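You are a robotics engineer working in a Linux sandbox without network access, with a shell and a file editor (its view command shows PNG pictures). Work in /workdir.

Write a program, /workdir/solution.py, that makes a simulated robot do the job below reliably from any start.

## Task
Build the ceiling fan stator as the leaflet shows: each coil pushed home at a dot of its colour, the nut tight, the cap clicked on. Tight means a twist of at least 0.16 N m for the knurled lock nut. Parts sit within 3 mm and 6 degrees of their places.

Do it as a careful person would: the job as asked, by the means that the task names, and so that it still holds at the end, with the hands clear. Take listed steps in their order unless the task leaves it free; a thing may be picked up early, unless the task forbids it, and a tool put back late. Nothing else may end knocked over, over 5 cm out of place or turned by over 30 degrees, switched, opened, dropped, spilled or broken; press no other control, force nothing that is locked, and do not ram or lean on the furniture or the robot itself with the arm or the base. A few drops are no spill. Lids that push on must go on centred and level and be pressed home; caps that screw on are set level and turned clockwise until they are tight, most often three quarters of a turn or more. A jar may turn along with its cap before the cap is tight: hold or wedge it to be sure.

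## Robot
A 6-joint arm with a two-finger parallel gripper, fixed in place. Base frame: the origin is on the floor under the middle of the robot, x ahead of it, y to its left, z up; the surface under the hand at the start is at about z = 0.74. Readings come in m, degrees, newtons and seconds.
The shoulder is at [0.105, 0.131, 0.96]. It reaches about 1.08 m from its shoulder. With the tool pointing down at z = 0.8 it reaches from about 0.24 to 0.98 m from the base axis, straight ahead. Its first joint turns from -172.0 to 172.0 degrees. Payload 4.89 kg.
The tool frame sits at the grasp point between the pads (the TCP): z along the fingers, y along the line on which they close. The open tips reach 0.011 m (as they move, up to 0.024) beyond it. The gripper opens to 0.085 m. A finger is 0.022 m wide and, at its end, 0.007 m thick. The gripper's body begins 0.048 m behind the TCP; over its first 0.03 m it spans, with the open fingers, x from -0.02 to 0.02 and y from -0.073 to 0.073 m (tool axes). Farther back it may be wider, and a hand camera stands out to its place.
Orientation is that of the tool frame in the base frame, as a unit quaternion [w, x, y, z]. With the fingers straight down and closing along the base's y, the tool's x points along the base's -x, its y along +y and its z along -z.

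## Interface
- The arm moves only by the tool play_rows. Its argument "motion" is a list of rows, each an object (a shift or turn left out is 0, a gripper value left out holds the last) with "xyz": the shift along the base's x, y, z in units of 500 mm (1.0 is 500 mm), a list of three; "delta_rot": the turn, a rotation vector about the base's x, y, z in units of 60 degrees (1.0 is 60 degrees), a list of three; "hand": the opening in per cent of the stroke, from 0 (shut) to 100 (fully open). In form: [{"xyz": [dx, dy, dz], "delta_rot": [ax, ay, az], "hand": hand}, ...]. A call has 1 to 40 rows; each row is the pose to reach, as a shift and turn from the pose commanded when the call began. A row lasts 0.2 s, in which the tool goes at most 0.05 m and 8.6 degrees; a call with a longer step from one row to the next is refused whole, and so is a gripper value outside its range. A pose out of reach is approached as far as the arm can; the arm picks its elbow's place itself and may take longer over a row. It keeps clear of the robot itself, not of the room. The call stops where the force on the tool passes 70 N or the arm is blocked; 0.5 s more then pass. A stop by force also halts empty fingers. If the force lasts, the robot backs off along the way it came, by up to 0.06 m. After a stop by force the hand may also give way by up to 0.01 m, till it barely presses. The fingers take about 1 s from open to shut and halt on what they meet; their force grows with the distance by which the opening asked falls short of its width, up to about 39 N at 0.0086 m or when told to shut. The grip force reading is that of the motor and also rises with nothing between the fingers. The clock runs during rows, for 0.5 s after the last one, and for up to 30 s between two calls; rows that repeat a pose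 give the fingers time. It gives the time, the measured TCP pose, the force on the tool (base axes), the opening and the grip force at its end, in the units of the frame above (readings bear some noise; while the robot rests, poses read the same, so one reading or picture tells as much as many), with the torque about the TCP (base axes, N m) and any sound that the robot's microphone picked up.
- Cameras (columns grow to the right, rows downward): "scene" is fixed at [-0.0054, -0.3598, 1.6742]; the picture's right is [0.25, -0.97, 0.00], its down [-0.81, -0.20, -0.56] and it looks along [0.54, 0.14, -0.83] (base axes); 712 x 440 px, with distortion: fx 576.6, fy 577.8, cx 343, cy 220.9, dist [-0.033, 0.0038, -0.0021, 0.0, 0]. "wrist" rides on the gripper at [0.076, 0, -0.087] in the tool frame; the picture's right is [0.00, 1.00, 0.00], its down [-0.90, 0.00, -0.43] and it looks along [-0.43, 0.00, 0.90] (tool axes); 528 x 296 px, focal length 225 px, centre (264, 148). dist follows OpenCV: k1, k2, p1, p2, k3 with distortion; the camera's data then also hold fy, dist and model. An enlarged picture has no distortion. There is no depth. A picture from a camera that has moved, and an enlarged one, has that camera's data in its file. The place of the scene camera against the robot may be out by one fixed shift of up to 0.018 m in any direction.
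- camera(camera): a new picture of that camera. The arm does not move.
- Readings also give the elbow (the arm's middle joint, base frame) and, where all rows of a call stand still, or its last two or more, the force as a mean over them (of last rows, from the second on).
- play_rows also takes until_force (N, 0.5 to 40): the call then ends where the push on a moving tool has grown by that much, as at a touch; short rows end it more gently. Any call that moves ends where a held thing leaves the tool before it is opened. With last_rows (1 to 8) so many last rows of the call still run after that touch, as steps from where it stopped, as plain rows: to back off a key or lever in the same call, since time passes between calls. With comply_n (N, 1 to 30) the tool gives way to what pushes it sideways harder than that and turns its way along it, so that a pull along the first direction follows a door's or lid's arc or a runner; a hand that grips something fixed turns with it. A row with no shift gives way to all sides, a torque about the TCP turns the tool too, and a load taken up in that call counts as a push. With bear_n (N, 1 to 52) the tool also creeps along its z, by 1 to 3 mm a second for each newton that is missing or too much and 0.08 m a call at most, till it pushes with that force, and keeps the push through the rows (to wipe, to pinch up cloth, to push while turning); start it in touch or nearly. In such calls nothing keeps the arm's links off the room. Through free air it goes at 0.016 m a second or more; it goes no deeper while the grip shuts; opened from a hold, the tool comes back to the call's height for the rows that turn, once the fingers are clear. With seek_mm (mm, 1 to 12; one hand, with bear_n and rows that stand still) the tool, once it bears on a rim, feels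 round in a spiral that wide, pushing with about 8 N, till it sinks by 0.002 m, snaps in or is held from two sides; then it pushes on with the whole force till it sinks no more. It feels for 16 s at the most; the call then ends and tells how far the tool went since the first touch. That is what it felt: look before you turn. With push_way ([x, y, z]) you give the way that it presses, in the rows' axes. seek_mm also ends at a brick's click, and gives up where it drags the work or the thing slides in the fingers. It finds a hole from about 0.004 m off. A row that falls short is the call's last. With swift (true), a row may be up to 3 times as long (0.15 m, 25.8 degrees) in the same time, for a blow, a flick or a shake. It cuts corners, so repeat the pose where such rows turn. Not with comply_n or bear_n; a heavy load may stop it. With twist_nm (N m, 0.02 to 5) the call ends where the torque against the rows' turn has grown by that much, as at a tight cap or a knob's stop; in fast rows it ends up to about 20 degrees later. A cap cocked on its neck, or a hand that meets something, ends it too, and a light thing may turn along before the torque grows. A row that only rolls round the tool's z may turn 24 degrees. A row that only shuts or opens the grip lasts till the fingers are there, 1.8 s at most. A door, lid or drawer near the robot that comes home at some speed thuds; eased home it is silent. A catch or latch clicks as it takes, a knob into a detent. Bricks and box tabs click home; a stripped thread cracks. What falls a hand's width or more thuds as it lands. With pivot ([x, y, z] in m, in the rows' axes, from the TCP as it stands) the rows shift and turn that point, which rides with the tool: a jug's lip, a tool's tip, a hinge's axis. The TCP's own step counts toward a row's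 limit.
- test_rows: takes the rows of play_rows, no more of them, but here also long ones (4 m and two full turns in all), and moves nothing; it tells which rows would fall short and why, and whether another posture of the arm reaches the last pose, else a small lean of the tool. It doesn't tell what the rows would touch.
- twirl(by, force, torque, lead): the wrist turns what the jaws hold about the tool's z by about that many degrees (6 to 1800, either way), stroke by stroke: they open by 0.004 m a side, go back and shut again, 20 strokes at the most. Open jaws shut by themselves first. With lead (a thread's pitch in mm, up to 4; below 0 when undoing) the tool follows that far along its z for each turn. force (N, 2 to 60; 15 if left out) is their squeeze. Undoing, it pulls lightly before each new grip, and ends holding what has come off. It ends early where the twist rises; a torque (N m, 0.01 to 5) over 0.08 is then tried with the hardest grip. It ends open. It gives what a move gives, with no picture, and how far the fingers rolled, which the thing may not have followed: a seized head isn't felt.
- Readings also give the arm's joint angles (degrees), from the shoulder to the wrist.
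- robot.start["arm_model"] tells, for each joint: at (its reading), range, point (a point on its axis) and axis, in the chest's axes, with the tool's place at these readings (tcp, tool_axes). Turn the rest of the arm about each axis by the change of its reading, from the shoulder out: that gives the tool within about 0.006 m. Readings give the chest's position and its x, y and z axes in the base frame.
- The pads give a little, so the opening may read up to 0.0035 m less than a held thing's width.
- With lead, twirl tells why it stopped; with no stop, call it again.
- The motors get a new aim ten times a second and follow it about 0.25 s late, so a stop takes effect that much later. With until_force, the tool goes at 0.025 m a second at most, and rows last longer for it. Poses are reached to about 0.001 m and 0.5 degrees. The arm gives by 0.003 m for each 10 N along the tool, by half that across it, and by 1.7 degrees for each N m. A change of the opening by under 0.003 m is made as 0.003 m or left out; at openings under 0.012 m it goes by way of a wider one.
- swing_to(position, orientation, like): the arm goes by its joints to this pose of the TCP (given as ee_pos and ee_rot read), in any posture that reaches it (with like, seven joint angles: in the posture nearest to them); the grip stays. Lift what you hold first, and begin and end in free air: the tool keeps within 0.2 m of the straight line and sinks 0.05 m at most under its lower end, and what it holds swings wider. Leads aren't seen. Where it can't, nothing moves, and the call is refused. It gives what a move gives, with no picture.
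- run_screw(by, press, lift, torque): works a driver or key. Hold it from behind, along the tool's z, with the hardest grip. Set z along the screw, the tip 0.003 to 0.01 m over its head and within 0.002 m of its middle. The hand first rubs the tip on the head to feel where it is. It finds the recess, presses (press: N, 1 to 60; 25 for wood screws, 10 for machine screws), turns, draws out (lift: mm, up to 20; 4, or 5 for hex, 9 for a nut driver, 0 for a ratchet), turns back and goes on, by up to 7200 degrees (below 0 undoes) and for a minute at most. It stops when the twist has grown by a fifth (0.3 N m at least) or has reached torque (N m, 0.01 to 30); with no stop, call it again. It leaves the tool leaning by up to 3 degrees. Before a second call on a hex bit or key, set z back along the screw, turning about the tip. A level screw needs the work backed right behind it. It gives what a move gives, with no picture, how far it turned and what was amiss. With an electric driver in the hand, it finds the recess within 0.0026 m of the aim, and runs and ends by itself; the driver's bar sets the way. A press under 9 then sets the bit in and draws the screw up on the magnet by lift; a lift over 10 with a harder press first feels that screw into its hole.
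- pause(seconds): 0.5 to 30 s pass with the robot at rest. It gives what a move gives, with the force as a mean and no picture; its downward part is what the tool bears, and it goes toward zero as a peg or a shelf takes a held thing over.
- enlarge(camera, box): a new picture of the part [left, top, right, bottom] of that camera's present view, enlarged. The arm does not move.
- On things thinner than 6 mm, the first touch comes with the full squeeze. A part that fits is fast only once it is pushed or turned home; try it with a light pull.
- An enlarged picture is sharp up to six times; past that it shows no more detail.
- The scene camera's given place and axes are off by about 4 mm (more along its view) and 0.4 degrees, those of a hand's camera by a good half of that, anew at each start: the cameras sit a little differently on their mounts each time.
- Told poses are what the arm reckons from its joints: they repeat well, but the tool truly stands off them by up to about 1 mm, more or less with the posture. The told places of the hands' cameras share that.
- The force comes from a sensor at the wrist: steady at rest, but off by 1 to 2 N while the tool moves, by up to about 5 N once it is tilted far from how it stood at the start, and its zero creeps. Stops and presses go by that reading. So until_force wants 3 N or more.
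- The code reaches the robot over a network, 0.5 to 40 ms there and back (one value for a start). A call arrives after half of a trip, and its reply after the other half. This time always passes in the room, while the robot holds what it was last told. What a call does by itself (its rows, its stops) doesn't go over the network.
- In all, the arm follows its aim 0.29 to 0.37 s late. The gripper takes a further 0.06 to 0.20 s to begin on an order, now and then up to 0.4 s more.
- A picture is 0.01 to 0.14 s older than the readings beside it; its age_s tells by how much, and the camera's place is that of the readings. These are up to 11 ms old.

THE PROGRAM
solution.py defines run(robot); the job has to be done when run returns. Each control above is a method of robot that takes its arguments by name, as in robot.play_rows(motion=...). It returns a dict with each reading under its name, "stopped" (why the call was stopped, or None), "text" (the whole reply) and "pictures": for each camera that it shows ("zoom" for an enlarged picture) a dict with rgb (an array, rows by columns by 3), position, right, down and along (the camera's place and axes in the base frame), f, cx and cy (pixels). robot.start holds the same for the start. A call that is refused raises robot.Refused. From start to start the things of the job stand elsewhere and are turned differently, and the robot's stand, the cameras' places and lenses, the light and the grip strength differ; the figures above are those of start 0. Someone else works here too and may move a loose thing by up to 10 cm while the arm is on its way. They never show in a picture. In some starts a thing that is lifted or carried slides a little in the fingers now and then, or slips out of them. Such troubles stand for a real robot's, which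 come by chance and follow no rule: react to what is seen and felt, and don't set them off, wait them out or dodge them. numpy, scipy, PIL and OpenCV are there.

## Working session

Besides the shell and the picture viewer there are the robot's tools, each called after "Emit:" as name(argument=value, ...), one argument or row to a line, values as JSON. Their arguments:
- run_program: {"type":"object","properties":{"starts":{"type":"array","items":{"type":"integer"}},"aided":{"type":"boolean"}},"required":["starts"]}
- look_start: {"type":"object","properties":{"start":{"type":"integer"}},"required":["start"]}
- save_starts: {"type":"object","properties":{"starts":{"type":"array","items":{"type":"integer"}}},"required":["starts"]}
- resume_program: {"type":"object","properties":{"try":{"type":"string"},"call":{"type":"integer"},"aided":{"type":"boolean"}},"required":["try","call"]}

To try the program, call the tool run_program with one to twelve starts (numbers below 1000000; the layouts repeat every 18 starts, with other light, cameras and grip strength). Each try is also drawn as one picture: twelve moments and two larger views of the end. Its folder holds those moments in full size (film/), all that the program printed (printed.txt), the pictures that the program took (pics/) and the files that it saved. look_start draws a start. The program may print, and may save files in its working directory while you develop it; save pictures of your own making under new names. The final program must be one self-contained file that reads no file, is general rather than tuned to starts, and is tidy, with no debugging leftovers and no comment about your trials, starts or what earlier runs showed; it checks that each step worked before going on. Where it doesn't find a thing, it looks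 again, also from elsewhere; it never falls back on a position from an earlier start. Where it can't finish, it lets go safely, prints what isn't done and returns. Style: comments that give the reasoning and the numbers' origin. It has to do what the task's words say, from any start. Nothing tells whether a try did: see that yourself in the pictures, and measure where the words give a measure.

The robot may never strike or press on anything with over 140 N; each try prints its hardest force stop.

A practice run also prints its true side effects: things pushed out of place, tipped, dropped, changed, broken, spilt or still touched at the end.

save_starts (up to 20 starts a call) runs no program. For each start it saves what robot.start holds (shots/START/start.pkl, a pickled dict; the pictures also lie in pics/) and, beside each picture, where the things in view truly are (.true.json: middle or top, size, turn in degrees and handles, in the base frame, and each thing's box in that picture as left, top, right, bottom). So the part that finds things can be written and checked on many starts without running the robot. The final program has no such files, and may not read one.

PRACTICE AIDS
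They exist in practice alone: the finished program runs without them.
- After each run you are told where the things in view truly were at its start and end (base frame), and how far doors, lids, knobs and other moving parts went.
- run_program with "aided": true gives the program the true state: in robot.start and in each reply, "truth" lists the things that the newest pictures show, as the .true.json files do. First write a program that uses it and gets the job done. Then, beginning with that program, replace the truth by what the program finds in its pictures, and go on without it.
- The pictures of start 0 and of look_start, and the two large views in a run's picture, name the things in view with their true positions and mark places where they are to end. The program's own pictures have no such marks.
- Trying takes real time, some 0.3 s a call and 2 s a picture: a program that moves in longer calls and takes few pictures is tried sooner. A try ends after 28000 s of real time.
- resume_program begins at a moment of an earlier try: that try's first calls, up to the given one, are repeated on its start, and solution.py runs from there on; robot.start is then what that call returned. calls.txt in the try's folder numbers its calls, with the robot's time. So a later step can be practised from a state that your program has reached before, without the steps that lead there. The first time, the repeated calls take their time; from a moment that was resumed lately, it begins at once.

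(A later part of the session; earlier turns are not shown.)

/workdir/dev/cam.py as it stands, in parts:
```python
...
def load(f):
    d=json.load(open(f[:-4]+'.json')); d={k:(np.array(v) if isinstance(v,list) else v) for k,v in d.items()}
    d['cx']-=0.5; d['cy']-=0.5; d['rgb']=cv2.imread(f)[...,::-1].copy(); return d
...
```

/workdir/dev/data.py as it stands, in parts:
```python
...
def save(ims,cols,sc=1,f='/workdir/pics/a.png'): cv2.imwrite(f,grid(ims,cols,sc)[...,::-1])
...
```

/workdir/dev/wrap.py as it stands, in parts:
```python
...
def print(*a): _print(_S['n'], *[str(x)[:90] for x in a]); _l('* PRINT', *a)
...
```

Emit:
run_program(
  starts=[23,24,25,28,29,30,33,52,32,35,37,38],
  aided=true,
)

```text
start 23: the program ran to its end; ended at 2654 s after 1297 calls; force stops 0; side effects: none; picture: runs/018_start23/film.png
truly, at the start (base frame, m): red coil middle [0.843, -0.376, 0.766], turned 113.0 degrees; red coil middle [0.925, -0.347, 0.766], turned 23.0 degrees; yellow coil middle [0.902, -0.23, 0.766], turned -135.0 degrees; yellow coil middle [0.812, -0.328, 0.766], turned -149.0 degrees; blue coil middle [0.776, -0.125, 0.766], turned -14.0 degrees; blue coil middle [0.884, -0.174, 0.766], turned 172.0 degrees; red coil middle [0.687, -0.153, 0.751], turned -95.0 degrees; red coil middle [0.863, -0.269, 0.766], turned -135.0 degrees; yellow coil middle [0.727, -0.266, 0.766], turned 32.0 degrees; yellow coil middle [0.82, -0.226, 0.766], turned -45.0 degrees; blue coil middle [1.0, -0.251, 0.751], turned -179.0 degrees; blue coil middle [0.69, -0.218, 0.766], turned -159.0 degrees; joint cup middle [0.578, -0.562, 0.757], turned 179.0 degrees; shaft spacer middle [0.505, -0.653, 0.762], turned -171.0 degrees; shaft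 bearing middle [0.554, -0.447, 0.757], turned -82.0 degrees; fibre washer middle [0.498, -0.591, 0.763], turned -135.0 degrees
truly, at the end (base frame, m): red coil middle [0.742, -0.376, 0.809], turned 45.0 degrees; red coil middle [0.659, -0.46, 0.809], turned -135.0 degrees; yellow coil middle [0.742, -0.46, 0.809], turned 135.0 degrees; yellow coil middle [0.686, -0.361, 0.809], turned 105.0 degrees; blue coil middle [0.643, -0.433, 0.809], turned -165.0 degrees; blue coil middle [0.757, -0.434, 0.809], turned 165.0 degrees; red coil middle [0.685, -0.475, 0.809], turned -105.0 degrees; red coil middle [0.716, -0.361, 0.809], turned 75.0 degrees; yellow coil middle [0.659, -0.376, 0.809], turned -45.0 degrees; yellow coil middle [0.715, -0.475, 0.809], turned 105.0 degrees; blue coil middle [0.757, -0.403, 0.809], turned 15.0 degrees; blue coil middle [0.644, -0.402, 0.809], turned 165.0 degrees; joint cup middle [0.7, -0.417, 0.821], turned -165.0 degrees; shaft spacer middle [0.701, -0.418, 0.829], turned 24.0 degrees; shaft bearing middle [0.701, -0.418, 0.844], turned -91.0 degrees; knurled lock nut middle [0.7, -0.418, 0.858], turned -115.0 degrees
603 Trying again: the part slipped out of the fingers
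667 Trying again: the part slipped out of the fingers
775 Trying again: the part slipped out of the fingers
882 Trying again: the cap will not stand
932 Trying again: the cap does not go onto the shaft
977 Trying again: the cap does not go onto the shaft
1059 Trying again: the cap does not go onto the shaft
1105 Trying again: the cap does not go onto the shaft
1151 Trying again: the cap does not go onto the shaft
1197 Trying again: the cap does not go onto the shaft
1226 Trying again: the part slipped out of the fingers
1294 The stator is built.

start 24: the program ran to its end; ended at 1461 s after 768 calls; force stops 0; side effects: none; picture: runs/018_start24/film.png
truly, at the start (base frame, m): red coil middle [0.96, -0.206, 0.766], turned 128.0 degrees; red coil middle [0.976, -0.17, 0.766], turned -45.0 degrees; yellow coil middle [0.989, -0.098, 0.766], turned 84.0 degrees; yellow coil middle [0.888, -0.191, 0.766], turned -8.0 degrees; blue coil middle [0.841, 0.063, 0.754], turned 100.0 degrees; blue coil middle [0.999, -0.026, 0.751], turned -166.0 degrees; red coil middle [0.786, 0.013, 0.754], turned -59.0 degrees; red coil middle [0.933, -0.127, 0.766], turned -135.0 degrees; yellow coil middle [0.852, -0.124, 0.766], turned -45.0 degrees; yellow coil middle [0.891, -0.085, 0.766], turned -45.0 degrees; blue coil middle [1.015, -0.131, 0.766], turned -45.0 degrees; blue coil middle [0.718, -0.051, 0.751], turned -122.0 degrees; joint cup middle [0.737, -0.424, 0.757], turned 161.0 degrees; shaft spacer middle [0.595, -0.309, 0.762], turned -126.0 degrees; shaft bearing middle [0.665, -0.341, 0.757], turned 148.0 degrees; fibre washer middle [0.569, -0.449, 0.763], turned -135.0 degrees
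truly, at the end (base frame, m): red coil middle [0.812, -0.234, 0.809], turned -135.0 degrees; red coil middle [0.729, -0.318, 0.809], turned 45.0 degrees; yellow coil middle [0.812, -0.318, 0.809], turned 135.0 degrees; yellow coil middle [0.756, -0.219, 0.809], turned -75.0 degrees; blue coil middle [0.828, -0.261, 0.809], turned 15.0 degrees; blue coil middle [0.828, -0.292, 0.809], turned -15.0 degrees; red coil middle [0.755, -0.333, 0.809], turned -105.0 degrees; red coil middle [0.787, -0.219, 0.809], turned 75.0 degrees; yellow coil middle [0.729, -0.234, 0.809], turned -45.0 degrees; yellow coil middle [0.785, -0.333, 0.809], turned 105.0 degrees; blue coil middle [0.714, -0.26, 0.809], turned -15.0 degrees; blue coil middle [0.714, -0.291, 0.809], turned 15.0 degrees; joint cup middle [0.771, -0.276, 0.821], turned 174.0 degrees; shaft spacer middle [0.771, -0.276, 0.829], turned -111.0 degrees; shaft bearing middle [0.771, -0.276, 0.845], turned 117.0 degrees; knurled lock nut middle [0.771, -0.276, 0.859], turned 7.0 degrees
765 The stator is built.

start 25: the program ran to its end; ended at 1387 s after 718 calls; force stops 0; side effects: none; picture: runs/018_start25/film.png
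truly, at the start (base frame, m): red coil middle [0.889, -0.306, 0.766], turned -112.0 degrees; red coil middle [0.905, -0.241, 0.766], turned -45.0 degrees; yellow coil middle [0.961, -0.134, 0.751], turned -47.0 degrees; yellow coil middle [0.789, -0.243, 0.766], turned -45.0 degrees; blue coil middle [0.854, -0.069, 0.766], turned 121.0 degrees; blue coil middle [0.859, -0.117, 0.766], turned -45.0 degrees; red coil middle [0.776, -0.145, 0.766], turned -132.0 degrees; red coil middle [0.863, -0.198, 0.766], turned -135.0 degrees; yellow coil middle [0.781, -0.195, 0.766], turned -45.0 degrees; yellow coil middle [0.82, -0.156, 0.766], turned -45.0 degrees; blue coil middle [0.95, -0.257, 0.766], turned -95.0 degrees; blue coil middle [0.706, -0.13, 0.766], turned -140.0 degrees; joint cup middle [0.665, -0.48, 0.757], turned -130.0 degrees; shaft spacer middle [0.609, -0.518, 0.762], turned -111.0 degrees; shaft bearing middle [0.588, -0.439, 0.757], turned 161.0 degrees; fibre washer middle [0.498, -0.52, 0.763], turned -135.0 degrees
truly, at the end (base frame, m): red coil middle [0.742, -0.305, 0.809], turned -135.0 degrees; red coil middle [0.684, -0.404, 0.809], turned 75.0 degrees; yellow coil middle [0.742, -0.389, 0.809], turned 135.0 degrees; yellow coil middle [0.686, -0.29, 0.809], turned -75.0 degrees; blue coil middle [0.758, -0.332, 0.809], turned 15.0 degrees; blue coil middle [0.757, -0.363, 0.809], turned 165.0 degrees; red coil middle [0.716, -0.29, 0.809], turned 75.0 degrees; red coil middle [0.659, -0.389, 0.809], turned -135.0 degrees; yellow coil middle [0.715, -0.404, 0.809], turned 105.0 degrees; yellow coil middle [0.659, -0.305, 0.809], turned -45.0 degrees; blue coil middle [0.643, -0.362, 0.809], turned 15.0 degrees; blue coil middle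 [0.644, -0.331, 0.809], turned -15.0 degrees; joint cup middle [0.7, -0.347, 0.821], turned -94.0 degrees; shaft spacer middle [0.701, -0.347, 0.829], turned -90.0 degrees; shaft bearing middle [0.701, -0.347, 0.844], turned -145.0 degrees; knurled lock nut middle [0.7, -0.347, 0.858], turned -114.0 degrees
715 The stator is built.

start 28: the program ran to its end; ended at 1391 s after 715 calls; force stops 0; side effects: none; picture: runs/018_start28/film.png
truly, at the start (base frame, m): red coil middle [0.824, -0.163, 0.766], turned -59.0 degrees; red coil middle [0.87, -0.134, 0.766], turned -45.0 degrees; yellow coil middle [0.88, -0.076, 0.766], turned -9.0 degrees; yellow coil middle [0.788, -0.131, 0.766], turned -135.0 degrees; blue coil middle [0.732, 0.105, 0.751], turned -123.0 degrees; blue coil middle [0.824, -0.011, 0.766], turned -45.0 degrees; red coil middle [0.709, 0.06, 0.754], turned 86.0 degrees; red coil middle [0.827, -0.092, 0.766], turned -135.0 degrees; yellow coil middle [0.746, -0.088, 0.766], turned -45.0 degrees; yellow coil middle [0.785, -0.049, 0.766], turned -45.0 degrees; blue coil middle [0.951, -0.1, 0.766], turned -126.0 degrees; blue coil middle [0.706, -0.001, 0.766], turned -143.0 degrees; joint cup middle [0.561, -0.46, 0.757], turned -166.0 degrees; shaft spacer middle [0.616, -0.375, 0.762], turned 36.0 degrees; shaft bearing middle [0.544, -0.305, 0.757], turned -59.0 degrees; fibre washer middle [0.463, -0.414, 0.763], turned -135.0 degrees
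truly, at the end (base frame, m): red coil middle [0.706, -0.199, 0.809], turned -135.0 degrees; red coil middle [0.623, -0.283, 0.809], turned 45.0 degrees; yellow coil middle [0.706, -0.283, 0.809], turned -45.0 degrees; yellow coil middle [0.65, -0.184, 0.809], turned 105.0 degrees; blue coil middle [0.722, -0.226, 0.809], turned -165.0 degrees; blue coil middle [0.607, -0.256, 0.809], turned 15.0 degrees; red coil middle [0.649, -0.298, 0.809], turned 75.0 degrees; red coil middle [0.681, -0.184, 0.809], turned 75.0 degrees; yellow coil middle [0.623, -0.199, 0.809], turned -45.0 degrees; yellow coil middle [0.679, -0.298, 0.809], turned 105.0 degrees; blue coil middle [0.721, -0.257, 0.809], turned -15.0 degrees; blue coil middle [0.608, -0.225, 0.809], turned 165.0 degrees; joint cup middle [0.665, -0.24, 0.821], turned -155.0 degrees; shaft spacer middle [0.665, -0.241, 0.829], turned 62.0 degrees; shaft bearing middle [0.665, -0.241, 0.844], turned -78.0 degrees; knurled lock nut middle [0.665, -0.241, 0.859], turned -25.0 degrees
180 Trying again: the fingers did not close on the yellow coil
360 Trying again: the part slipped out of the fingers
712 The stator is built.

start 29: the program ran to its end; ended at 1442 s after 751 calls; force stops 0; side effects: none; picture: runs/018_start29/film.png
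truly, at the start (base frame, m): red coil middle [0.921, -0.293, 0.766], turned 38.0 degrees; red coil middle [0.976, -0.241, 0.766], turned -45.0 degrees; yellow coil middle [1.037, -0.14, 0.751], turned 147.0 degrees; yellow coil middle [0.894, -0.237, 0.766], turned -135.0 degrees; blue coil middle [0.84, -0.013, 0.754], turned -166.0 degrees; blue coil middle [0.917, -0.148, 0.766], turned -27.0 degrees; red coil middle [0.845, -0.13, 0.766], turned -1.0 degrees; red coil middle [0.933, -0.198, 0.766], turned -135.0 degrees; yellow coil middle [0.822, -0.222, 0.766], turned 6.0 degrees; yellow coil middle [0.877, -0.176, 0.766], turned -60.0 degrees; blue coil middle [1.063, -0.169, 0.751], turned 131.0 degrees; blue coil middle [0.752, -0.105, 0.754], turned -79.0 degrees; joint cup middle [0.682, -0.542, 0.757], turned -64.0 degrees; shaft spacer middle [0.503, -0.511, 0.762], turned -151.0 degrees; shaft bearing middle [0.713, -0.454, 0.757], turned 85.0 degrees; fibre washer middle [0.569, -0.52, 0.763], turned -135.0 degrees
truly, at the end (base frame, m): red coil middle [0.755, -0.404, 0.809], turned -105.0 degrees; red coil middle [0.729, -0.389, 0.809], turned 45.0 degrees; yellow coil middle [0.813, -0.389, 0.809], turned -45.0 degrees; yellow coil middle [0.73, -0.305, 0.809], turned 135.0 degrees; blue coil middle [0.828, -0.363, 0.809], turned 165.0 degrees; blue coil middle [0.714, -0.331, 0.809], turned -15.0 degrees; red coil middle [0.787, -0.29, 0.809], turned -105.0 degrees; red coil middle [0.813, -0.305, 0.809], turned 45.0 degrees; yellow coil middle [0.756, -0.29, 0.809], turned 105.0 degrees; yellow coil middle [0.786, -0.404, 0.809], turned 105.0 degrees; blue coil middle [0.828, -0.332, 0.809], turned -165.0 degrees; blue coil middle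 [0.714, -0.362, 0.809], turned 15.0 degrees; joint cup middle [0.771, -0.347, 0.821], turned -51.0 degrees; shaft spacer middle [0.771, -0.347, 0.829], turned -111.0 degrees; shaft bearing middle [0.771, -0.347, 0.844], turned 138.0 degrees; knurled lock nut middle [0.771, -0.347, 0.859], turned 168.0 degrees
748 The stator is built.

start 30: the program ran to its end; ended at 1259 s after 658 calls; force stops 0; side effects: none; picture: runs/018_start30/film.png
truly, at the start (base frame, m): red coil middle [0.865, -0.232, 0.766], turned -89.0 degrees; red coil middle [0.922, -0.19, 0.766], turned -142.0 degrees; yellow coil middle [0.885, -0.08, 0.766], turned -10.0 degrees; yellow coil middle [0.824, -0.166, 0.766], turned -135.0 degrees; blue coil middle [0.765, -0.001, 0.766], turned -122.0 degrees; blue coil middle [0.844, -0.054, 0.766], turned -136.0 degrees; red coil middle [0.778, -0.042, 0.766], turned -135.0 degrees; red coil middle [0.863, -0.127, 0.766], turned -135.0 degrees; yellow coil middle [0.781, -0.124, 0.766], turned -45.0 degrees; yellow coil middle [0.82, -0.085, 0.766], turned -45.0 degrees; blue coil middle [0.944, -0.131, 0.766], turned -45.0 degrees; blue coil middle [0.694, 0.005, 0.751], turned -124.0 degrees; joint cup middle [0.643, -0.393, 0.757], turned -55.0 degrees; shaft spacer middle [0.551, -0.47, 0.762], turned -120.0 degrees; shaft bearing middle [0.528, -0.528, 0.757], turned -149.0 degrees; fibre washer middle [0.499, -0.449, 0.763], turned -135.0 degrees
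truly, at the end (base frame, m): red coil middle [0.742, -0.234, 0.809], turned -135.0 degrees; red coil middle [0.659, -0.318, 0.809], turned -135.0 degrees; yellow coil middle [0.742, -0.318, 0.809], turned -45.0 degrees; yellow coil middle [0.686, -0.219, 0.809], turned 105.0 degrees; blue coil middle [0.643, -0.291, 0.809], turned -165.0 degrees; blue coil middle [0.643, -0.26, 0.809], turned 165.0 degrees; red coil middle [0.685, -0.333, 0.809], turned -105.0 degrees; red coil middle [0.716, -0.219, 0.809], turned 75.0 degrees; yellow coil middle [0.659, -0.234, 0.809], turned -45.0 degrees; yellow coil middle [0.715, -0.333, 0.809], turned 105.0 degrees; blue coil middle [0.757, -0.292, 0.809], turned 165.0 degrees; blue coil middle [0.757, -0.261, 0.809], turned -165.0 degrees; joint cup middle [0.7, -0.276, 0.821], turned 1.0 degrees; shaft spacer middle [0.7, -0.276, 0.829], turned -104.0 degrees; shaft bearing middle [0.701, -0.276, 0.844], turned -79.0 degrees; knurled lock nut middle [0.7, -0.276, 0.859], turned 179.0 degrees
127 Trying again: the part slipped out of the fingers
220 Trying again: a finger met something on its way down
655 The stator is built.

start 33: the program ran to its end; ended at 402 s after 283 calls; force stops 0; side effects: cf coil6 on the floor; picture: runs/018_start33/film.png
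truly, at the start (base frame, m): red coil middle [0.911, -0.276, 0.766], turned -34.0 degrees; red coil middle [0.944, -0.234, 0.766], turned 118.0 degrees; yellow coil middle [0.955, -0.124, 0.766], turned 126.0 degrees; yellow coil middle [0.859, -0.202, 0.766], turned -135.0 degrees; blue coil middle [0.848, 0.004, 0.766], turned 179.0 degrees; blue coil middle [0.931, -0.07, 0.766], turned -78.0 degrees; red coil middle [0.735, -0.03, 0.751], turned -124.0 degrees; red coil middle [0.899, -0.176, 0.766], turned 136.0 degrees; yellow coil middle [0.798, -0.161, 0.766], turned 138.0 degrees; yellow coil middle [0.885, -0.101, 0.766], turned 141.0 degrees; blue coil middle [0.996, -0.182, 0.766], turned 121.0 degrees; blue coil middle [0.706, -0.086, 0.754], turned -72.0 degrees; joint cup middle [0.631, -0.463, 0.757], turned 40.0 degrees; shaft spacer middle [0.485, -0.472, 0.762], turned 119.0 degrees; shaft bearing middle [0.593, -0.39, 0.757], turned 56.0 degrees; fibre washer middle [0.534, -0.484, 0.763], turned -135.0 degrees
truly, at the end (base frame, m): red coil middle [0.778, -0.27, 0.809], turned -135.0 degrees; red coil middle [0.693, -0.353, 0.809], turned -135.0 degrees; yellow coil middle [0.955, -0.124, 0.766], turned 126.0 degrees; yellow coil middle [0.859, -0.202, 0.766], turned -135.0 degrees; blue coil middle [0.848, 0.004, 0.766], turned 179.0 degrees; blue coil middle [0.931, -0.07, 0.766], turned -78.0 degrees; red coil middle [0.75, -0.254, 0.809], turned 75.0 degrees; yellow coil middle [0.798, -0.161, 0.766], turned 138.0 degrees; yellow coil middle [0.885, -0.101, 0.766], turned 141.0 degrees; blue coil middle [0.996, -0.182, 0.766], turned 121.0 degrees; blue coil middle [0.706, -0.086, 0.754], turned -72.0 degrees; joint cup middle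 [0.631, -0.463, 0.757], turned 40.0 degrees; shaft spacer middle [0.485, -0.472, 0.762], turned 119.0 degrees; shaft bearing middle [0.593, -0.39, 0.757], turned 56.0 degrees; fibre washer middle [0.534, -0.484, 0.763], turned -135.0 degrees; knurled lock nut middle [0.527, -0.371, 0.758], turned -135.0 degrees
151 Trying again: the part slipped out of the fingers
280 Gave up: no loose red coil is to be seen. Not done: red coil on tooth 8, yellow coil on to

start 52: the program ran to its end; ended at 1538 s after 872 calls; force stops 0; side effects: none; picture: runs/018_start52/film.png
truly, at the start (base frame, m): red coil middle [0.826, -0.2, 0.766], turned 36.0 degrees; red coil middle [0.879, -0.176, 0.766], turned -97.0 degrees; yellow coil middle [0.905, -0.048, 0.766], turned 1.0 degrees; yellow coil middle [0.772, -0.132, 0.766], turned -78.0 degrees; blue coil middle [0.738, 0.097, 0.754], turned -87.0 degrees; blue coil middle [0.846, 0.001, 0.766], turned -89.0 degrees; red coil middle [0.709, 0.03, 0.766], turned 9.0 degrees; red coil middle [0.844, -0.091, 0.766], turned -168.0 degrees; yellow coil middle [0.727, -0.105, 0.766], turned 28.0 degrees; yellow coil middle [0.785, -0.05, 0.766], turned -45.0 degrees; blue coil middle [0.919, -0.132, 0.766], turned -3.0 degrees; blue coil middle [0.675, -0.033, 0.766], turned 114.0 degrees; joint cup middle [0.522, -0.358, 0.757], turned 79.0 degrees; shaft spacer middle [0.452, -0.497, 0.751], turned 134.0 degrees; shaft bearing middle [0.366, -0.388, 0.755], turned 17.0 degrees; fibre washer middle [0.463, -0.414, 0.763], turned -135.0 degrees
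truly, at the end (base frame, m): red coil middle [0.706, -0.199, 0.809], turned -135.0 degrees; red coil middle [0.681, -0.184, 0.809], turned -105.0 degrees; yellow coil middle [0.706, -0.283, 0.809], turned -45.0 degrees; yellow coil middle [0.623, -0.199, 0.809], turned -45.0 degrees; blue coil middle [0.722, -0.226, 0.809], turned -165.0 degrees; blue coil middle [0.722, -0.257, 0.809], turned 165.0 degrees; red coil middle [0.649, -0.298, 0.809], turned -105.0 degrees; red coil middle [0.623, -0.282, 0.809], turned -135.0 degrees; yellow coil middle [0.65, -0.184, 0.809], turned -75.0 degrees; yellow coil middle [0.679, -0.298, 0.809], turned 105.0 degrees; blue coil middle [0.608, -0.256, 0.809], turned 15.0 degrees; blue coil middle [0.608, -0.225, 0.809], turned 165.0 degrees; joint cup middle [0.665, -0.24, 0.821], turned 91.0 degrees; shaft spacer middle [0.665, -0.241, 0.829], turned -119.0 degrees; shaft bearing middle [0.665, -0.241, 0.844], turned -173.0 degrees; knurled lock nut middle [0.665, -0.241, 0.858], turned -13.0 degrees
363 Trying again: a finger met something on its way down
627 Trying again: the part slipped out of the fingers
869 The stator is built.

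start 32: the program ran to its end; ended at 1376 s after 691 calls; force stops 0; side effects: none; picture: runs/018_start32/film.png
truly, at the start (base frame, m): red coil middle [0.777, -0.247, 0.766], turned 161.0 degrees; red coil middle [0.799, -0.205, 0.766], turned -45.0 degrees; yellow coil middle [0.811, -0.1, 0.766], turned 128.0 degrees; yellow coil middle [0.716, -0.185, 0.766], turned 40.0 degrees; blue coil middle [0.726, 0.04, 0.751], turned -74.0 degrees; blue coil middle [0.753, -0.081, 0.766], turned -45.0 degrees; red coil middle [0.66, -0.028, 0.766], turned 13.0 degrees; red coil middle [0.767, -0.136, 0.766], turned -90.0 degrees; yellow coil middle [0.65, -0.151, 0.766], turned 77.0 degrees; yellow coil middle [0.714, -0.12, 0.766], turned -45.0 degrees; blue coil middle [0.845, -0.129, 0.766], turned -70.0 degrees; blue coil middle [0.622, -0.102, 0.766], turned -98.0 degrees; joint cup middle [0.558, -0.459, 0.757], turned -144.0 degrees; shaft spacer middle [0.388, -0.418, 0.762], turned 169.0 degrees; shaft bearing middle [0.499, -0.378, 0.757], turned 116.0 degrees; fibre washer middle [0.392, -0.484, 0.763], turned -135.0 degrees
truly, at the end (base frame, m): red coil middle [0.636, -0.27, 0.809], turned 45.0 degrees; red coil middle [0.61, -0.254, 0.809], turned -105.0 degrees; yellow coil middle [0.635, -0.354, 0.809], turned 135.0 degrees; yellow coil middle [0.553, -0.269, 0.809], turned -45.0 degrees; blue coil middle [0.651, -0.296, 0.809], turned 15.0 degrees; blue coil middle [0.537, -0.326, 0.809], turned 15.0 degrees; red coil middle [0.578, -0.368, 0.809], turned -105.0 degrees; red coil middle [0.552, -0.353, 0.809], turned 45.0 degrees; yellow coil middle [0.579, -0.254, 0.809], turned 105.0 degrees; yellow coil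 middle [0.609, -0.368, 0.809], turned 105.0 degrees; blue coil middle [0.651, -0.327, 0.809], turned 165.0 degrees; blue coil middle [0.537, -0.295, 0.809], turned -15.0 degrees; joint cup middle [0.594, -0.311, 0.821], turned -88.0 degrees; shaft spacer middle [0.595, -0.311, 0.829], turned -173.0 degrees; shaft bearing middle [0.594, -0.311, 0.844], turned -177.0 degrees; knurled lock nut middle [0.594, -0.311, 0.859], turned -38.0 degrees
515 Trying again: the part slipped out of the fingers
688 The stator is built.

start 35: the program ran to its end; ended at 1068 s after 659 calls; force stops 0; side effects: none; picture: runs/018_start35/film.png
truly, at the start (base frame, m): red coil middle [0.84, -0.294, 0.766], turned 26.0 degrees; red coil middle [0.828, -0.229, 0.766], turned -156.0 degrees; yellow coil middle [0.831, -0.159, 0.766], turned -135.0 degrees; yellow coil middle [0.753, -0.237, 0.766], turned -135.0 degrees; blue coil middle [0.728, -0.058, 0.766], turned 151.0 degrees; blue coil middle [0.788, -0.117, 0.766], turned -45.0 degrees; red coil middle [0.667, -0.09, 0.766], turned -16.0 degrees; red coil middle [0.792, -0.198, 0.766], turned -135.0 degrees; yellow coil middle [0.697, -0.214, 0.766], turned -1.0 degrees; yellow coil middle [0.75, -0.156, 0.766], turned -45.0 degrees; blue coil middle [0.889, -0.19, 0.766], turned 92.0 degrees; blue coil middle [0.646, -0.188, 0.766], turned -75.0 degrees; joint cup middle [0.544, -0.549, 0.757], turned -38.0 degrees; shaft spacer middle [0.408, -0.435, 0.762], turned 108.0 degrees; shaft bearing middle [0.587, -0.477, 0.757], turned -124.0 degrees; fibre washer middle [0.428, -0.52, 0.763], turned -135.0 degrees
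truly, at the end (base frame, m): red coil middle [0.671, -0.305, 0.809], turned -135.0 degrees; red coil middle [0.588, -0.389, 0.809], turned -135.0 degrees; yellow coil middle [0.644, -0.404, 0.809], turned -75.0 degrees; yellow coil middle [0.588, -0.305, 0.809], turned 135.0 degrees; blue coil middle [0.686, -0.363, 0.809], turned -15.0 degrees; blue coil middle [0.572, -0.362, 0.809], turned 15.0 degrees; red coil middle [0.614, -0.404, 0.809], turned 75.0 degrees; red coil middle [0.645, -0.29, 0.809], turned 75.0 degrees; yellow coil middle [0.614, -0.29, 0.809], turned -76.0 degrees; yellow coil middle [0.671, -0.389, 0.809], turned -45.0 degrees; blue coil middle [0.687, -0.332, 0.809], turned 15.0 degrees; blue coil middle [0.572, -0.332, 0.809], turned -15.0 degrees; joint cup middle [0.525, -0.375, 0.757], turned -120.0 degrees; shaft spacer middle [0.63, -0.347, 0.826], turned 123.0 degrees; shaft bearing middle [0.587, -0.477, 0.757], turned -124.0 degrees; fibre washer middle [0.428, -0.52, 0.763], turned -135.0 degrees
235 Trying again: the part slipped out of the fingers
252 Trying again: the part slipped out of the fingers
419 Trying again: the part slipped out of the fingers
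599 Trying again: the spacer is not on the shaft
656 Gave up: no loose spacer is to be seen. Not done: spacer, bearing, washer, nut, cap

start 37: the program ran to its end; ended at 1211 s after 627 calls; force stops 0; side effects: none; picture: runs/018_start37/film.png
truly, at the start (base frame, m): red coil middle [0.749, -0.183, 0.766], turned -90.0 degrees; red coil middle [0.799, -0.134, 0.766], turned -45.0 degrees; yellow coil middle [0.795, -0.053, 0.766], turned -135.0 degrees; yellow coil middle [0.718, -0.131, 0.766], turned -135.0 degrees; blue coil middle [0.668, 0.093, 0.754], turned 73.0 degrees; blue coil middle [0.753, -0.011, 0.766], turned -45.0 degrees; red coil middle [0.655, 0.035, 0.766], turned 142.0 degrees; red coil middle [0.732, -0.087, 0.766], turned -31.0 degrees; yellow coil middle [0.675, -0.088, 0.766], turned -45.0 degrees; yellow coil middle [0.709, -0.023, 0.766], turned -5.0 degrees; blue coil middle [0.883, -0.056, 0.751], turned 170.0 degrees; blue coil middle [0.613, -0.086, 0.766], turned -149.0 degrees; joint cup middle [0.485, -0.484, 0.757], turned 165.0 degrees; shaft spacer middle [0.452, -0.377, 0.762], turned -159.0 degrees; shaft bearing middle [0.472, -0.312, 0.757], turned -82.0 degrees; fibre washer middle [0.392, -0.414, 0.763], turned -135.0 degrees
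truly, at the end (base frame, m): red coil middle [0.636, -0.199, 0.809], turned -135.0 degrees; red coil middle [0.553, -0.283, 0.809], turned 45.0 degrees; yellow coil middle [0.636, -0.283, 0.809], turned 135.0 degrees; yellow coil middle [0.579, -0.184, 0.809], turned 105.0 degrees; blue coil middle [0.651, -0.257, 0.809], turned 165.0 degrees; blue coil middle [0.537, -0.256, 0.809], turned 15.0 degrees; red coil middle [0.578, -0.298, 0.809], turned -105.0 degrees; red coil middle [0.61, -0.184, 0.809], turned -105.0 degrees; yellow coil middle [0.553, -0.199, 0.809], turned -45.0 degrees; yellow coil middle [0.609, -0.298, 0.809], turned 105.0 degrees; blue coil middle [0.651, -0.226, 0.809], turned -165.0 degrees; blue coil middle [0.537, -0.225, 0.809], turned 165.0 degrees; joint cup middle [0.594, -0.241, 0.821], turned -172.0 degrees; shaft spacer middle [0.595, -0.241, 0.829], turned -138.0 degrees; shaft bearing middle [0.595, -0.241, 0.844], turned -112.0 degrees; knurled lock nut middle [0.594, -0.241, 0.858], turned 6.0 degrees
624 The stator is built.

start 38: the program ran to its end; ended at 1303 s after 681 calls; force stops 0; side effects: none; picture: runs/018_start38/film.png
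truly, at the start (base frame, m): red coil middle [0.901, -0.157, 0.766], turned 105.0 degrees; red coil middle [0.885, -0.097, 0.766], turned -79.0 degrees; yellow coil middle [0.94, 0.04, 0.751], turned -34.0 degrees; yellow coil middle [0.812, -0.129, 0.766], turned -78.0 degrees; blue coil middle [0.799, 0.092, 0.766], turned 126.0 degrees; blue coil middle [0.859, 0.025, 0.766], turned -45.0 degrees; red coil middle [0.732, 0.043, 0.766], turned -71.0 degrees; red coil middle [0.863, -0.034, 0.766], turned 178.0 degrees; yellow coil middle [0.781, -0.053, 0.766], turned -45.0 degrees; yellow coil middle [0.82, -0.014, 0.766], turned -45.0 degrees; blue coil middle [0.962, -0.1, 0.766], turned -75.0 degrees; blue coil middle [0.749, 0.004, 0.766], turned 39.0 degrees; joint cup middle [0.62, -0.418, 0.757], turned -31.0 degrees; shaft spacer middle [0.579, -0.276, 0.762], turned 18.0 degrees; shaft bearing middle [0.552, -0.325, 0.757], turned -135.0 degrees; fibre washer middle [0.499, -0.378, 0.763], turned -135.0 degrees
truly, at the end (base frame, m): red coil middle [0.742, -0.163, 0.809], turned 45.0 degrees; red coil middle [0.716, -0.148, 0.809], turned -105.0 degrees; yellow coil middle [0.742, -0.247, 0.809], turned -45.0 degrees; yellow coil middle [0.686, -0.148, 0.809], turned -75.0 degrees; blue coil middle [0.757, -0.19, 0.809], turned 15.0 degrees; blue coil middle [0.643, -0.22, 0.809], turned 15.0 degrees; red coil middle [0.685, -0.262, 0.809], turned 75.0 degrees; red coil middle [0.659, -0.247, 0.809], turned -135.0 degrees; yellow coil middle [0.659, -0.163, 0.809], turned -45.0 degrees; yellow coil middle [0.715, -0.262, 0.809], turned 105.0 degrees; blue coil middle [0.757, -0.221, 0.809], turned -15.0 degrees; blue coil middle [0.644, -0.189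, 0.809], turned -15.0 degrees; joint cup middle [0.701, -0.205, 0.821], turned -14.0 degrees; shaft spacer middle [0.701, -0.205, 0.829], turned -26.0 degrees; shaft bearing middle [0.701, -0.205, 0.844], turned -120.0 degrees; knurled lock nut middle [0.7, -0.205, 0.858], turned -22.0 degrees
78 Trying again: the fingers did not close on the red coil
678 The stator is built.
```

```bash
cd /workdir; grep -B9 -A1 'PRINT.*slipped' runs/018_start33/log.txt | cut -c1-200; echo; n=$(grep -n 'examine joint cup' runs/018_start35/log.txt | head -1 | cut -d: -f1); sed -n "$n,$((n+52))p" runs/018_start35/log.txt | grep -v enlarge | cut -c1-170
```

```text
#145 enlarge
* examine red coil [0.735, -0.03, 0.751] tilt 90 yaw 59 q 0.68 rest 1 -> red coil [0.734, -0.031, 0.751] tilt 90 yaw -165 q 0.64 rest 1 [('red coil', [-0.6, -0.9, -0.4], -124.0, 90)] 1.3s
* pick red coil final False tilt 33 w 22.0 open 41.4 gap 5.2 skew 18 lean 0 then -57 roll 17
#146 234.9 play_ 3  [0.7525, -0.1704, 0.9249] [0.1, 0.2, -1.3] 0.0 0.0851 0.1 
#147 237.2 play_ 8  [0.7053, -0.0141, 0.9253] [-0.5, -0.4, -0.3] 0.0 0.0416 0.0 
#148 239.2 play_ 7  [0.7054, -0.0141, 0.8019] [-0.9, -0.3, 0.7] 0.04 0.0416 0.0 
#149 241.3 play_ 7 {'until_force': 5} [0.7217, -0.0238, 0.7729] [-0.6, -0.2, 0.2] 0.0 0.0416 0.1 
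#150 242.7 play_ 1  [0.7217, -0.0238, 0.7729] [-0.5, -0.3, 1.1] 0.01 0.0221 38.3 
#151 243.9 play_ 4  [0.7052, -0.0143, 0.8018] [-0.1, -0.5, -0.5] 0.0 0.0 19.0 ['heard: thud', 'stopped in row 4: the held thing left the tool; the commanded pose is now the measured one']
* PRINT Trying again: the part slipped out of the fingers
#152 246.4 play_ 9  [0.7054, -0.0142, 0.936] [-0.2, -0.1, -0.8] -0.02 0.0 29.3 

* examine joint cup [0.545, -0.55, 0.757] tilt 0 yaw 80 q 0.62 rest 1 -> joint cup [0.544, -0.55, 0.757] tilt 0 yaw 40 q 0.60 rest 1 [('joint cup', [0.2, -0.6, 0.3], -38.
* pick joint cup final True tilt -0 w 56.0 open 68.0 gap 10.0 skew 0 lean 0 then 0 roll 1
#561 924.4 play_ 3  [0.563, -0.4104, 0.9252] [-0.1, -0.1, 0.3] 0.01 0.0848 0.1 
#562 927.1 play_ 10  [0.5442, -0.5492, 0.9254] [-0.2, 0.0, 0.2] 0.01 0.068 0.0 
#563 928.9 play_ 6  [0.5445, -0.5493, 0.8103] [0.2, -0.3, 0.7] 0.04 0.068 0.0 
#564 931.0 play_ 7 {'until_force': 5} [0.5443, -0.5492, 0.7754] [0.2, -0.3, 0.8] 0.04 0.068 0.0 
#565 932.9 play_ 1  [0.5443, -0.5492, 0.7757] [0.0, -0.3, 1.0] 0.03 0.0552 38.8 
#566 934.3 play_ 4  [0.5443, -0.5494, 0.8105] [-0.4, -0.2, -0.5] 0.0 0.0552 38.0 
#567 935.6 play_ 3  [0.5443, -0.5494, 0.8275] [-0.3, -0.2, -0.5] 0.0 0.0552 38.6 
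#568 937.4 play_ 6  [0.5832, -0.4579, 0.8621] [-0.1, -0.8, -0.4] 0.02 0.0552 38.6 
#569 939.5 play_ 7  [0.6296, -0.3474, 0.9221] [-0.1, -0.6, -0.3] 0.02 0.0552 38.9 
#570 946.1 play_ 29 {'until_force': 8} [0.6299, -0.3475, 0.8397] [-0.3, -0.5, 1.1] 0.02 0.0552 38.8 ['stopped in row 29: the force on the tool changed by as much as was a
* let go joint cup [0.1, -0.1, 0.3]
#571 947.8 play_ 1  [0.6299, -0.3475, 0.8397] [-0.1, -0.2, 1.0] 0.03 0.0624 0.1 
#572 949.9 play_ 7  [0.6298, -0.3473, 0.9385] [-0.2, -0.2, -0.3] 0.01 0.0624 0.0 
#573 951.3 play_ 1  [0.6298, -0.3473, 0.9385] [-0.3, 0.0, -0.7] 0.01 0.0207 0.1 
#574 957.1 play_ 25 {'until_force': 4} [0.6299, -0.3474, 0.8433] [-0.2, -0.3, 0.6] 0.04 0.0207 0.1 ['stopped in row 25: the force on the tool changed by as much as was as
#575 960.8 play_ 15 {'bear_n': 10} [0.63, -0.3475, 0.8432] [-1.5, 1.1, 9.4] 0.06 0.0207 0.0 
#576 962.5 play_ 1  [0.63, -0.3474, 0.8434] [-0.2, 0.2, 0.9] 0.04 0.0288 0.0 
#577 964.5 play_ 7  [0.6288, -0.3476, 0.9341] [0.0, -0.3, -0.4] 0.03 0.0288 0.1 
#578 965.7 play_ 3  [0.6299, -0.3471, 0.9392] [0.0, -0.3, -0.7] -0.01 0.0288 0.1 
* press joint cup 0.4
#579 968.3 play_ 9  [0.3825, -0.4532, 0.9279] [0.4, -0.2, 0.5] 0.01 0.0848 0.1 
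#581 969.8 play_ 4  [0.4323, -0.4537, 0.9283] [-0.4, -0.5, 0.8] 0.01 0.0848 0.0 
#583 971.5 play_ 5  [0.5483, -0.4543, 0.9288] [-0.5, -0.3, 0.1] 0.02 0.0848 0.1 
* examine spacer [0.408, -0.436, 0.762] tilt 0 yaw 160 q 0.55 rest 1 -> spacer [0.409, -0.435, 0.762] tilt 0 yaw 160 q 0.47 rest 1 [('shaft spacer', [0.7, -0.4, -0.2], 10
* pick spacer final True tilt -0 w 23.0 open 35.0 gap 11.0 skew 0 lean 0 then 0 roll -5
#585 974.0 play_ 6  [0.409, -0.4353, 0.9259] [0.3, -0.1, 0.0] 0.02 0.0353 0.1 
#586 975.8 play_ 6  [0.409, -0.4355, 0.8201] [0.1, -0.6, 0.4] 0.04 0.0353 0.0 
#587 977.9 play_ 7 {'until_force': 5} [0.4087, -0.435, 0.785] [0.4, -0.2, 0.5] 0.03 0.0353 0.1 
#588 979.3 play_ 1  [0.4087, -0.435, 0.7851] [0.5, 0.0, 0.7] 0.03 0.0224 39.5 
#589 980.8 play_ 4  [0.409, -0.4357, 0.82] [0.3, 0.4, -1.0] 0.02 0.0224 39.8 
#590 982.0 play_ 3  [0.409, -0.4357, 0.8275] [0.2, -0.5, -0.6] 0.02 0.0224 39.6 
#591 984.1 play_ 7  [0.5185, -0.392, 0.8717] [-0.1, -0.4, -0.1] 0.03 0.0224 39.8 
#592 986.1 play_ 7  [0.6302, -0.3474, 0.9321] [-0.3, -0.7, -0.2] 0.0 0.0224 39.7 
#593 992.4 play_ 28 {'until_force': 8} [0.6303, -0.3473, 0.8493] [0.1, -0.1, 0.1] 0.04 0.0224 40.0 
* let go spacer [0.7, 0.2, 0.6]
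#594 993.4 play_ 1  [0.6303, -0.3472, 0.8493] [0.2, -0.1, 0.4] 0.04 0.0291 0.1 
#595 995.5 play_ 7  [0.63, -0.3468, 0.9389] [0.3, -0.5, -0.2] 0.0 0.0291 0.2 
#596 996.7 play_ 1  [0.63, -0.3468, 0.9389] [-0.1, -0.2, 0.0] 0.0 0.0193 0.1 
#597 1001.4 play_ 20 {'until_force': 4} [0.6301, -0.3473, 0.86] [0.3, -0.2, 0.9] 0.04 0.0193 0.2 
#598 1002.6 play_ 1  [0.6301, -0.3473, 0.86] [0.2, -0.5, 0.7] 0.04 0.0272 0.1 
#599 1004.5 play_ 6  [0.63, -0.3473, 0.9387] [-0.2, -0.3, 0.0] -0.01 0.0272 0.2 
* PRINT Trying again: the spacer is not on the shaft
#600 1005.7 play_ 3  [0.6301, -0.3474, 0.9386] [-0.3, 0.0, -0.1] -0.01 0.0272 0.0 
#601 1008.6 play_ 11  [0.2507, -0.4725, 1.0157] [-0.1, 0.3, -0.3] 0.02 0.0851 0.0 
#603 1010.1 play_ 4  [0.3051, -0.4472, 1.016] [-0.2, -0.5, 0.3] 0.02 0.0851 0.1 
#605 1012.5 play_ 7  [0.4267, -0.6494, 1.0156] [-0.2, 0.1, 0.5] 0.03 0.0851 0.0 
```

View /workdir/runs/018_start33/pics/000_scene.png

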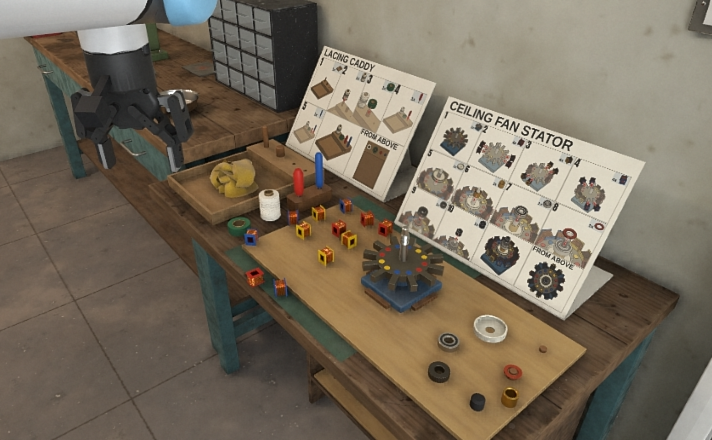

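```bash
cd /workdir && cat > /tmp/a.py <<'E'
import sys; sys.path.insert(0,'/workdir/dev')
from ex import *
R,board,mount,wood=load('018_start35'); ims=[]
for r in R:
    if r[0]=='pic' and 555<r[1]<612:
        print(r[1],[(t['name'][:9],t['centre'],t['tilt']) for t in r[3] if t['name'] in('joint cup','shaft spacer')])
        if r[1] in (580,582,584,602,604,606): ims.append(r[2]['rgb'])
save(ims,3)
E
python3 /tmp/a.py; sed -n '/^#57[0-9] /p' runs/018_start35/log.txt | cut -c1-60 | head -3; grep -n -i 'cup' runs/018_start35/printed.txt | cut -c1-200 | head
```

```text
556 [('joint cup', [0.544, -0.549, 0.757], 0), ('shaft spa', [0.408, -0.435, 0.762], 0)]
560 [('joint cup', [0.544, -0.549, 0.757], 0), ('shaft spa', [0.408, -0.435, 0.762], 0)]
580 [('joint cup', [0.525, -0.375, 0.757], 0), ('shaft spa', [0.408, -0.435, 0.762], 0)]
582 [('joint cup', [0.525, -0.375, 0.757], 0), ('shaft spa', [0.408, -0.435, 0.762], 0)]
584 [('joint cup', [0.525, -0.375, 0.757], 0), ('shaft spa', [0.408, -0.435, 0.762], 0)]
602 [('joint cup', [0.525, -0.375, 0.757], 0), ('shaft spa', [0.63, -0.347, 0.826], 0)]
604 [('joint cup', [0.525, -0.375, 0.757], 0), ('shaft spa', [0.63, -0.347, 0.826], 0)]
606 [('joint cup', [0.525, -0.375, 0.757], 0), ('shaft spa', [0.63, -0.347, 0.826], 0)]
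608 [('joint cup', [0.525, -0.375, 0.757], 0), ('shaft spa', [0.63, -0.347, 0.826], 0)]
610 [('joint cup', [0.525, -0.375, 0.757], 0), ('shaft spa', [0.63, -0.347, 0.826], 0)]
#570 946.1 play_ 29 {'until_force': 8} [0.6299, -0.3475, 0.8
#571 947.8 play_ 1  [0.6299, -0.3475, 0.8397] [-0.1, -0.2, 1
#572 949.9 play_ 7  [0.6298, -0.3473, 0.9385] [-0.2, -0.2, -
```

View /workdir/pics/a.png

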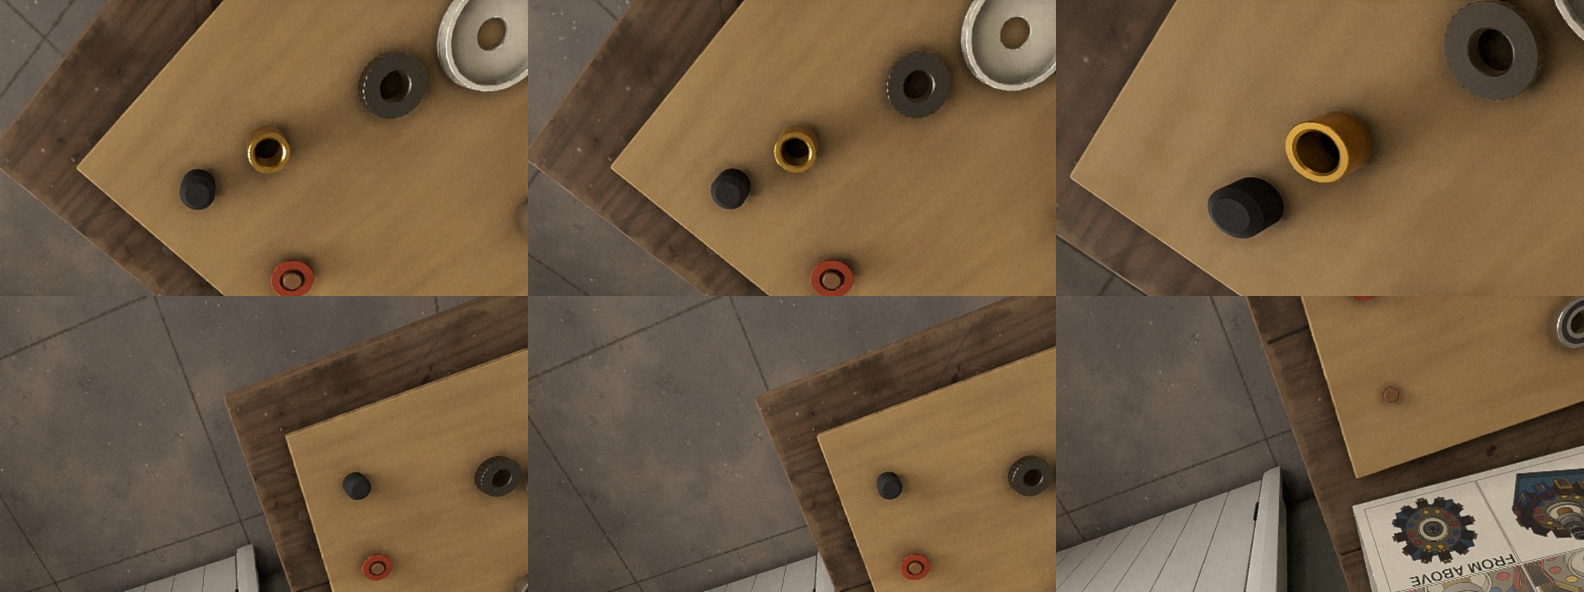

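```bash
cd /workdir && grep '^\* ' runs/018_start23/log.txt | sed -n '/examine joint cup/,$p' | cut -c1-150 | sed 's/cap \[/[/g; s/examine/ex/' | grep -v stator | head -75
```

```text
* ex joint cup [0.577, -0.562, 0.757] tilt 0 yaw -39 q 0.67 rest 1 -> joint cup [0.577, -0.562, 0.757] tilt 0 yaw -0 q 0.91 rest 1 [('joint cup',
* pick joint cup final True tilt -0 w 56.0 open 68.0 gap 10.0 skew 0 lean -0 then -0 roll 3
* let go joint cup [0.1, 0.3, 0.7]
* press joint cup 0.1
* ex spacer [0.504, -0.653, 0.762] tilt 0 yaw 120 q 0.72 rest 1 -> spacer [0.505, -0.652, 0.762] tilt 0 yaw 140 q 0.52 rest 1 [('shaft spacer', [
* pick spacer final True tilt -0 w 23.0 open 35.0 gap 10.0 skew 0 lean 0 then 0 roll -5
* PRINT Trying again: the part slipped out of the fingers
* ex spacer [0.527, -0.617, 0.763] tilt 90 yaw 118 q 0.71 rest 1 -> spacer [0.528, -0.618, 0.763] tilt 90 yaw 119 q 0.65 rest 1 [('shaft spacer',
* pick spacer final False tilt -56 w 23.0 open 35.0 gap 4.4 skew 0 lean 0 then 34 roll -66
* set_down [0.568, -0.577, 0.781] 0.1s
* let go spacer [-119.3, -163.4, -62.8]
* ex spacer [0.581, -0.58, 0.763] tilt 0 yaw 75 q 1.00 rest 1 -> spacer [0.58, -0.579, 0.762] tilt 0 yaw 160 q 0.59 rest 1 [('shaft spacer', [-1.
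* pick spacer final True tilt -0 w 23.0 open 35.0 gap 12.0 skew 0 lean 0 then 0 roll 2
* let go spacer [0.2, 0.3, 2.8]
* press spacer -0.8
* ex bearing [0.554, -0.446, 0.757] tilt 0 yaw 40 q 0.70 rest 1 -> bearing [0.554, -0.446, 0.757] tilt 0 yaw -0 q 0.90 rest 1 [('shaft bearing', 
* pick bearing final True tilt 0 w 35.0 open 47.0 gap 7.1 skew 0 lean 0 then 0 roll -24
* PRINT Trying again: the part slipped out of the fingers
* ex bearing [0.554, -0.445, 0.757] tilt 0 yaw -160 q 0.74 rest 1 -> bearing [0.554, -0.444, 0.757] tilt 0 yaw 140 q 0.90 rest 1 [('shaft bearing
* pick bearing final True tilt -0 w 35.0 open 47.0 gap 7.1 skew 0 lean 0 then 0 roll -24
* let go bearing [0.2, -0.4, 23.3]
* press bearing -0.2
* ex washer [0.498, -0.59, 0.763] tilt 0 yaw 137 q 0.88 rest 1 -> washer [0.498, -0.59, 0.763] tilt 0 yaw -180 q 0.89 rest 1 [('fibre washer', [0
* pick washer final True tilt -0 w 28.0 open 40.0 gap 12.0 skew 0 lean -0 then -0 roll -4
* let go washer [-0.2, -0.2, 36.5]
* press washer -0.2
* ex nut [0.49, -0.477, 0.769] tilt 55 yaw 78 q 0.36 rest 0 -> nut [0.491, -0.477, 0.758] tilt 0 yaw -100 q 0.56 rest 1 [] 0.5s
* pick nut final True tilt -0 w 34.0 open 46.0 gap 7.1 skew 0 lean -0 then 0 roll 0
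* let go nut [-0.0, 0.1, 42.2]
* press nut 6.2
* twist True
* press nut 0.2
* ex [0.406, -0.55, 0.761] tilt 0 yaw 121 q 0.64 rest 1 -> [0.406, -0.55, 0.761] tilt 0 yaw -0 q 0.79 rest 1 [] 0.6s
* pick cap final False tilt 20 w 21.0 open 33.0 gap 4.3 skew 0 lean -0 then 20 roll 72
* set_down [0.439, -0.532, 0.779] 0.1s
* PRINT Trying again: the part slipped out of the fingers
* ex [0.395, -0.572, 0.749] tilt 0 yaw -139 q 0.72 rest 1 -> [0.394, -0.572, 0.749] tilt 0 yaw -103 q 0.55 rest 1 [] 0.5s
* pick cap final False tilt -30 w 21.0 open 33.0 gap 2.3 skew 0 lean -0 then -30 roll 80
* set_down [0.445, -0.568, 0.784] 0.1s
* let go [-263.3, -140.3, -63.6]
* ex [0.437, -0.557, 0.761] tilt 0 yaw 38 q 1.00 rest 1 -> [0.435, -0.557, 0.762] tilt 90 yaw -153 q 0.41 rest 1 [] 0.5s
* pick cap final False tilt -0 w 21.0 open 33.0 gap 6.0 skew 0 lean -0 then -0 roll -4
* set_down [0.436, -0.557, 0.785] 0.2s
* let go [-263.4, -140.3, -62.6]
* ex [0.436, -0.557, 0.762] tilt 90 yaw 98 q 1.00 rest 1 -> [0.436, -0.557, 0.762] tilt 90 yaw -70 q 0.40 rest 1 [] 0.5s
* pick cap final False tilt 33 w 21.0 open 33.0 gap 4.0 skew 0 lean -0 then -57 roll 107
* set_down [0.472, -0.512, 0.771] 0.1s
* let go [-233.2, -110.3, -60.5]
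* ex [0.467, -0.527, 0.764] tilt 0 yaw 161 q 1.00 rest 1 -> [0.465, -0.528, 0.762] tilt 90 yaw -10 q 0.70 rest 1 [] 0.5s
* pick cap final False tilt 33 w 21.0 open 33.0 gap 4.0 skew 0 lean -0 then -57 roll 40
* set_down [0.482, -0.482, 0.771] 0.2s
* let go [-222.3, -80.8, -60.4]
* ex [0.477, -0.498, 0.764] tilt 0 yaw 164 q 1.00 rest 1 -> [0.477, -0.498, 0.762] tilt 90 yaw 31 q 0.40 rest 1 [] 0.5s
* pick cap final False tilt 33 w 21.0 open 33.0 gap 4.0 skew 0 lean -0 then -57 roll -4
* set_down [0.463, -0.464, 0.771] 0.2s
* let go [-241.1, -62.0, -60.7]
* PRINT Trying again: the cap will not stand
* ex [0.459, -0.479, 0.764] tilt 0 yaw 164 q 1.00 rest 1 -> [0.458, -0.481, 0.762] tilt 90 yaw -14 q 0.73 rest 1 [] 0.5s
* pick cap final False tilt 33 w 21.0 open 33.0 gap 4.0 skew 0 lean -0 then -57 roll 46
* set_down [0.481, -0.461, 0.771] 0.1s
* let go [-230.2, -32.7, -60.5]
* ex [0.47, -0.45, 0.764] tilt 0 yaw 46 q 1.00 rest 1 -> [0.47, -0.45, 0.761] tilt 0 yaw -0 q 0.66 rest 1 [] 0.5s
* pick cap final True tilt -0 w 21.0 open 33.0 gap 7.7 skew 0 lean 0 then -0 roll -30
* PRINT Trying again: the cap does not go onto the shaft
* set_down [0.557, -0.437, 0.78] 0.2s
* let go [-142.4, -20.2, -63.4]
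* ex [0.557, -0.437, 0.761] tilt 0 yaw 51 q 1.00 rest 1 -> [0.558, -0.437, 0.761] tilt 0 yaw -0 q 0.63 rest 1 [] 0.5s
* pick cap final True tilt -0 w 21.0 open 33.0 gap 7.8 skew 0 lean 0 then 0 roll -23
* PRINT Trying again: the cap does not go onto the shaft
* set_down [0.558, -0.437, 0.78] 0.2s
* let go [-141.5, -19.7, -63.8]
* ex [0.558, -0.437, 0.761] tilt 0 yaw 52 q 1.00 rest 1 -> [0.558, -0.437, 0.762] tilt 90 yaw 19 q 0.62 rest 1 [] 0.5s
* pick cap final False tilt 33 w 21.0 open 33.0 gap 3.6 skew 0 lean -0 then -57 roll 20
* set_down [0.548, -0.428, 0.773] 0.2s
* let go [-149.5, 8.0, -62.7]
```

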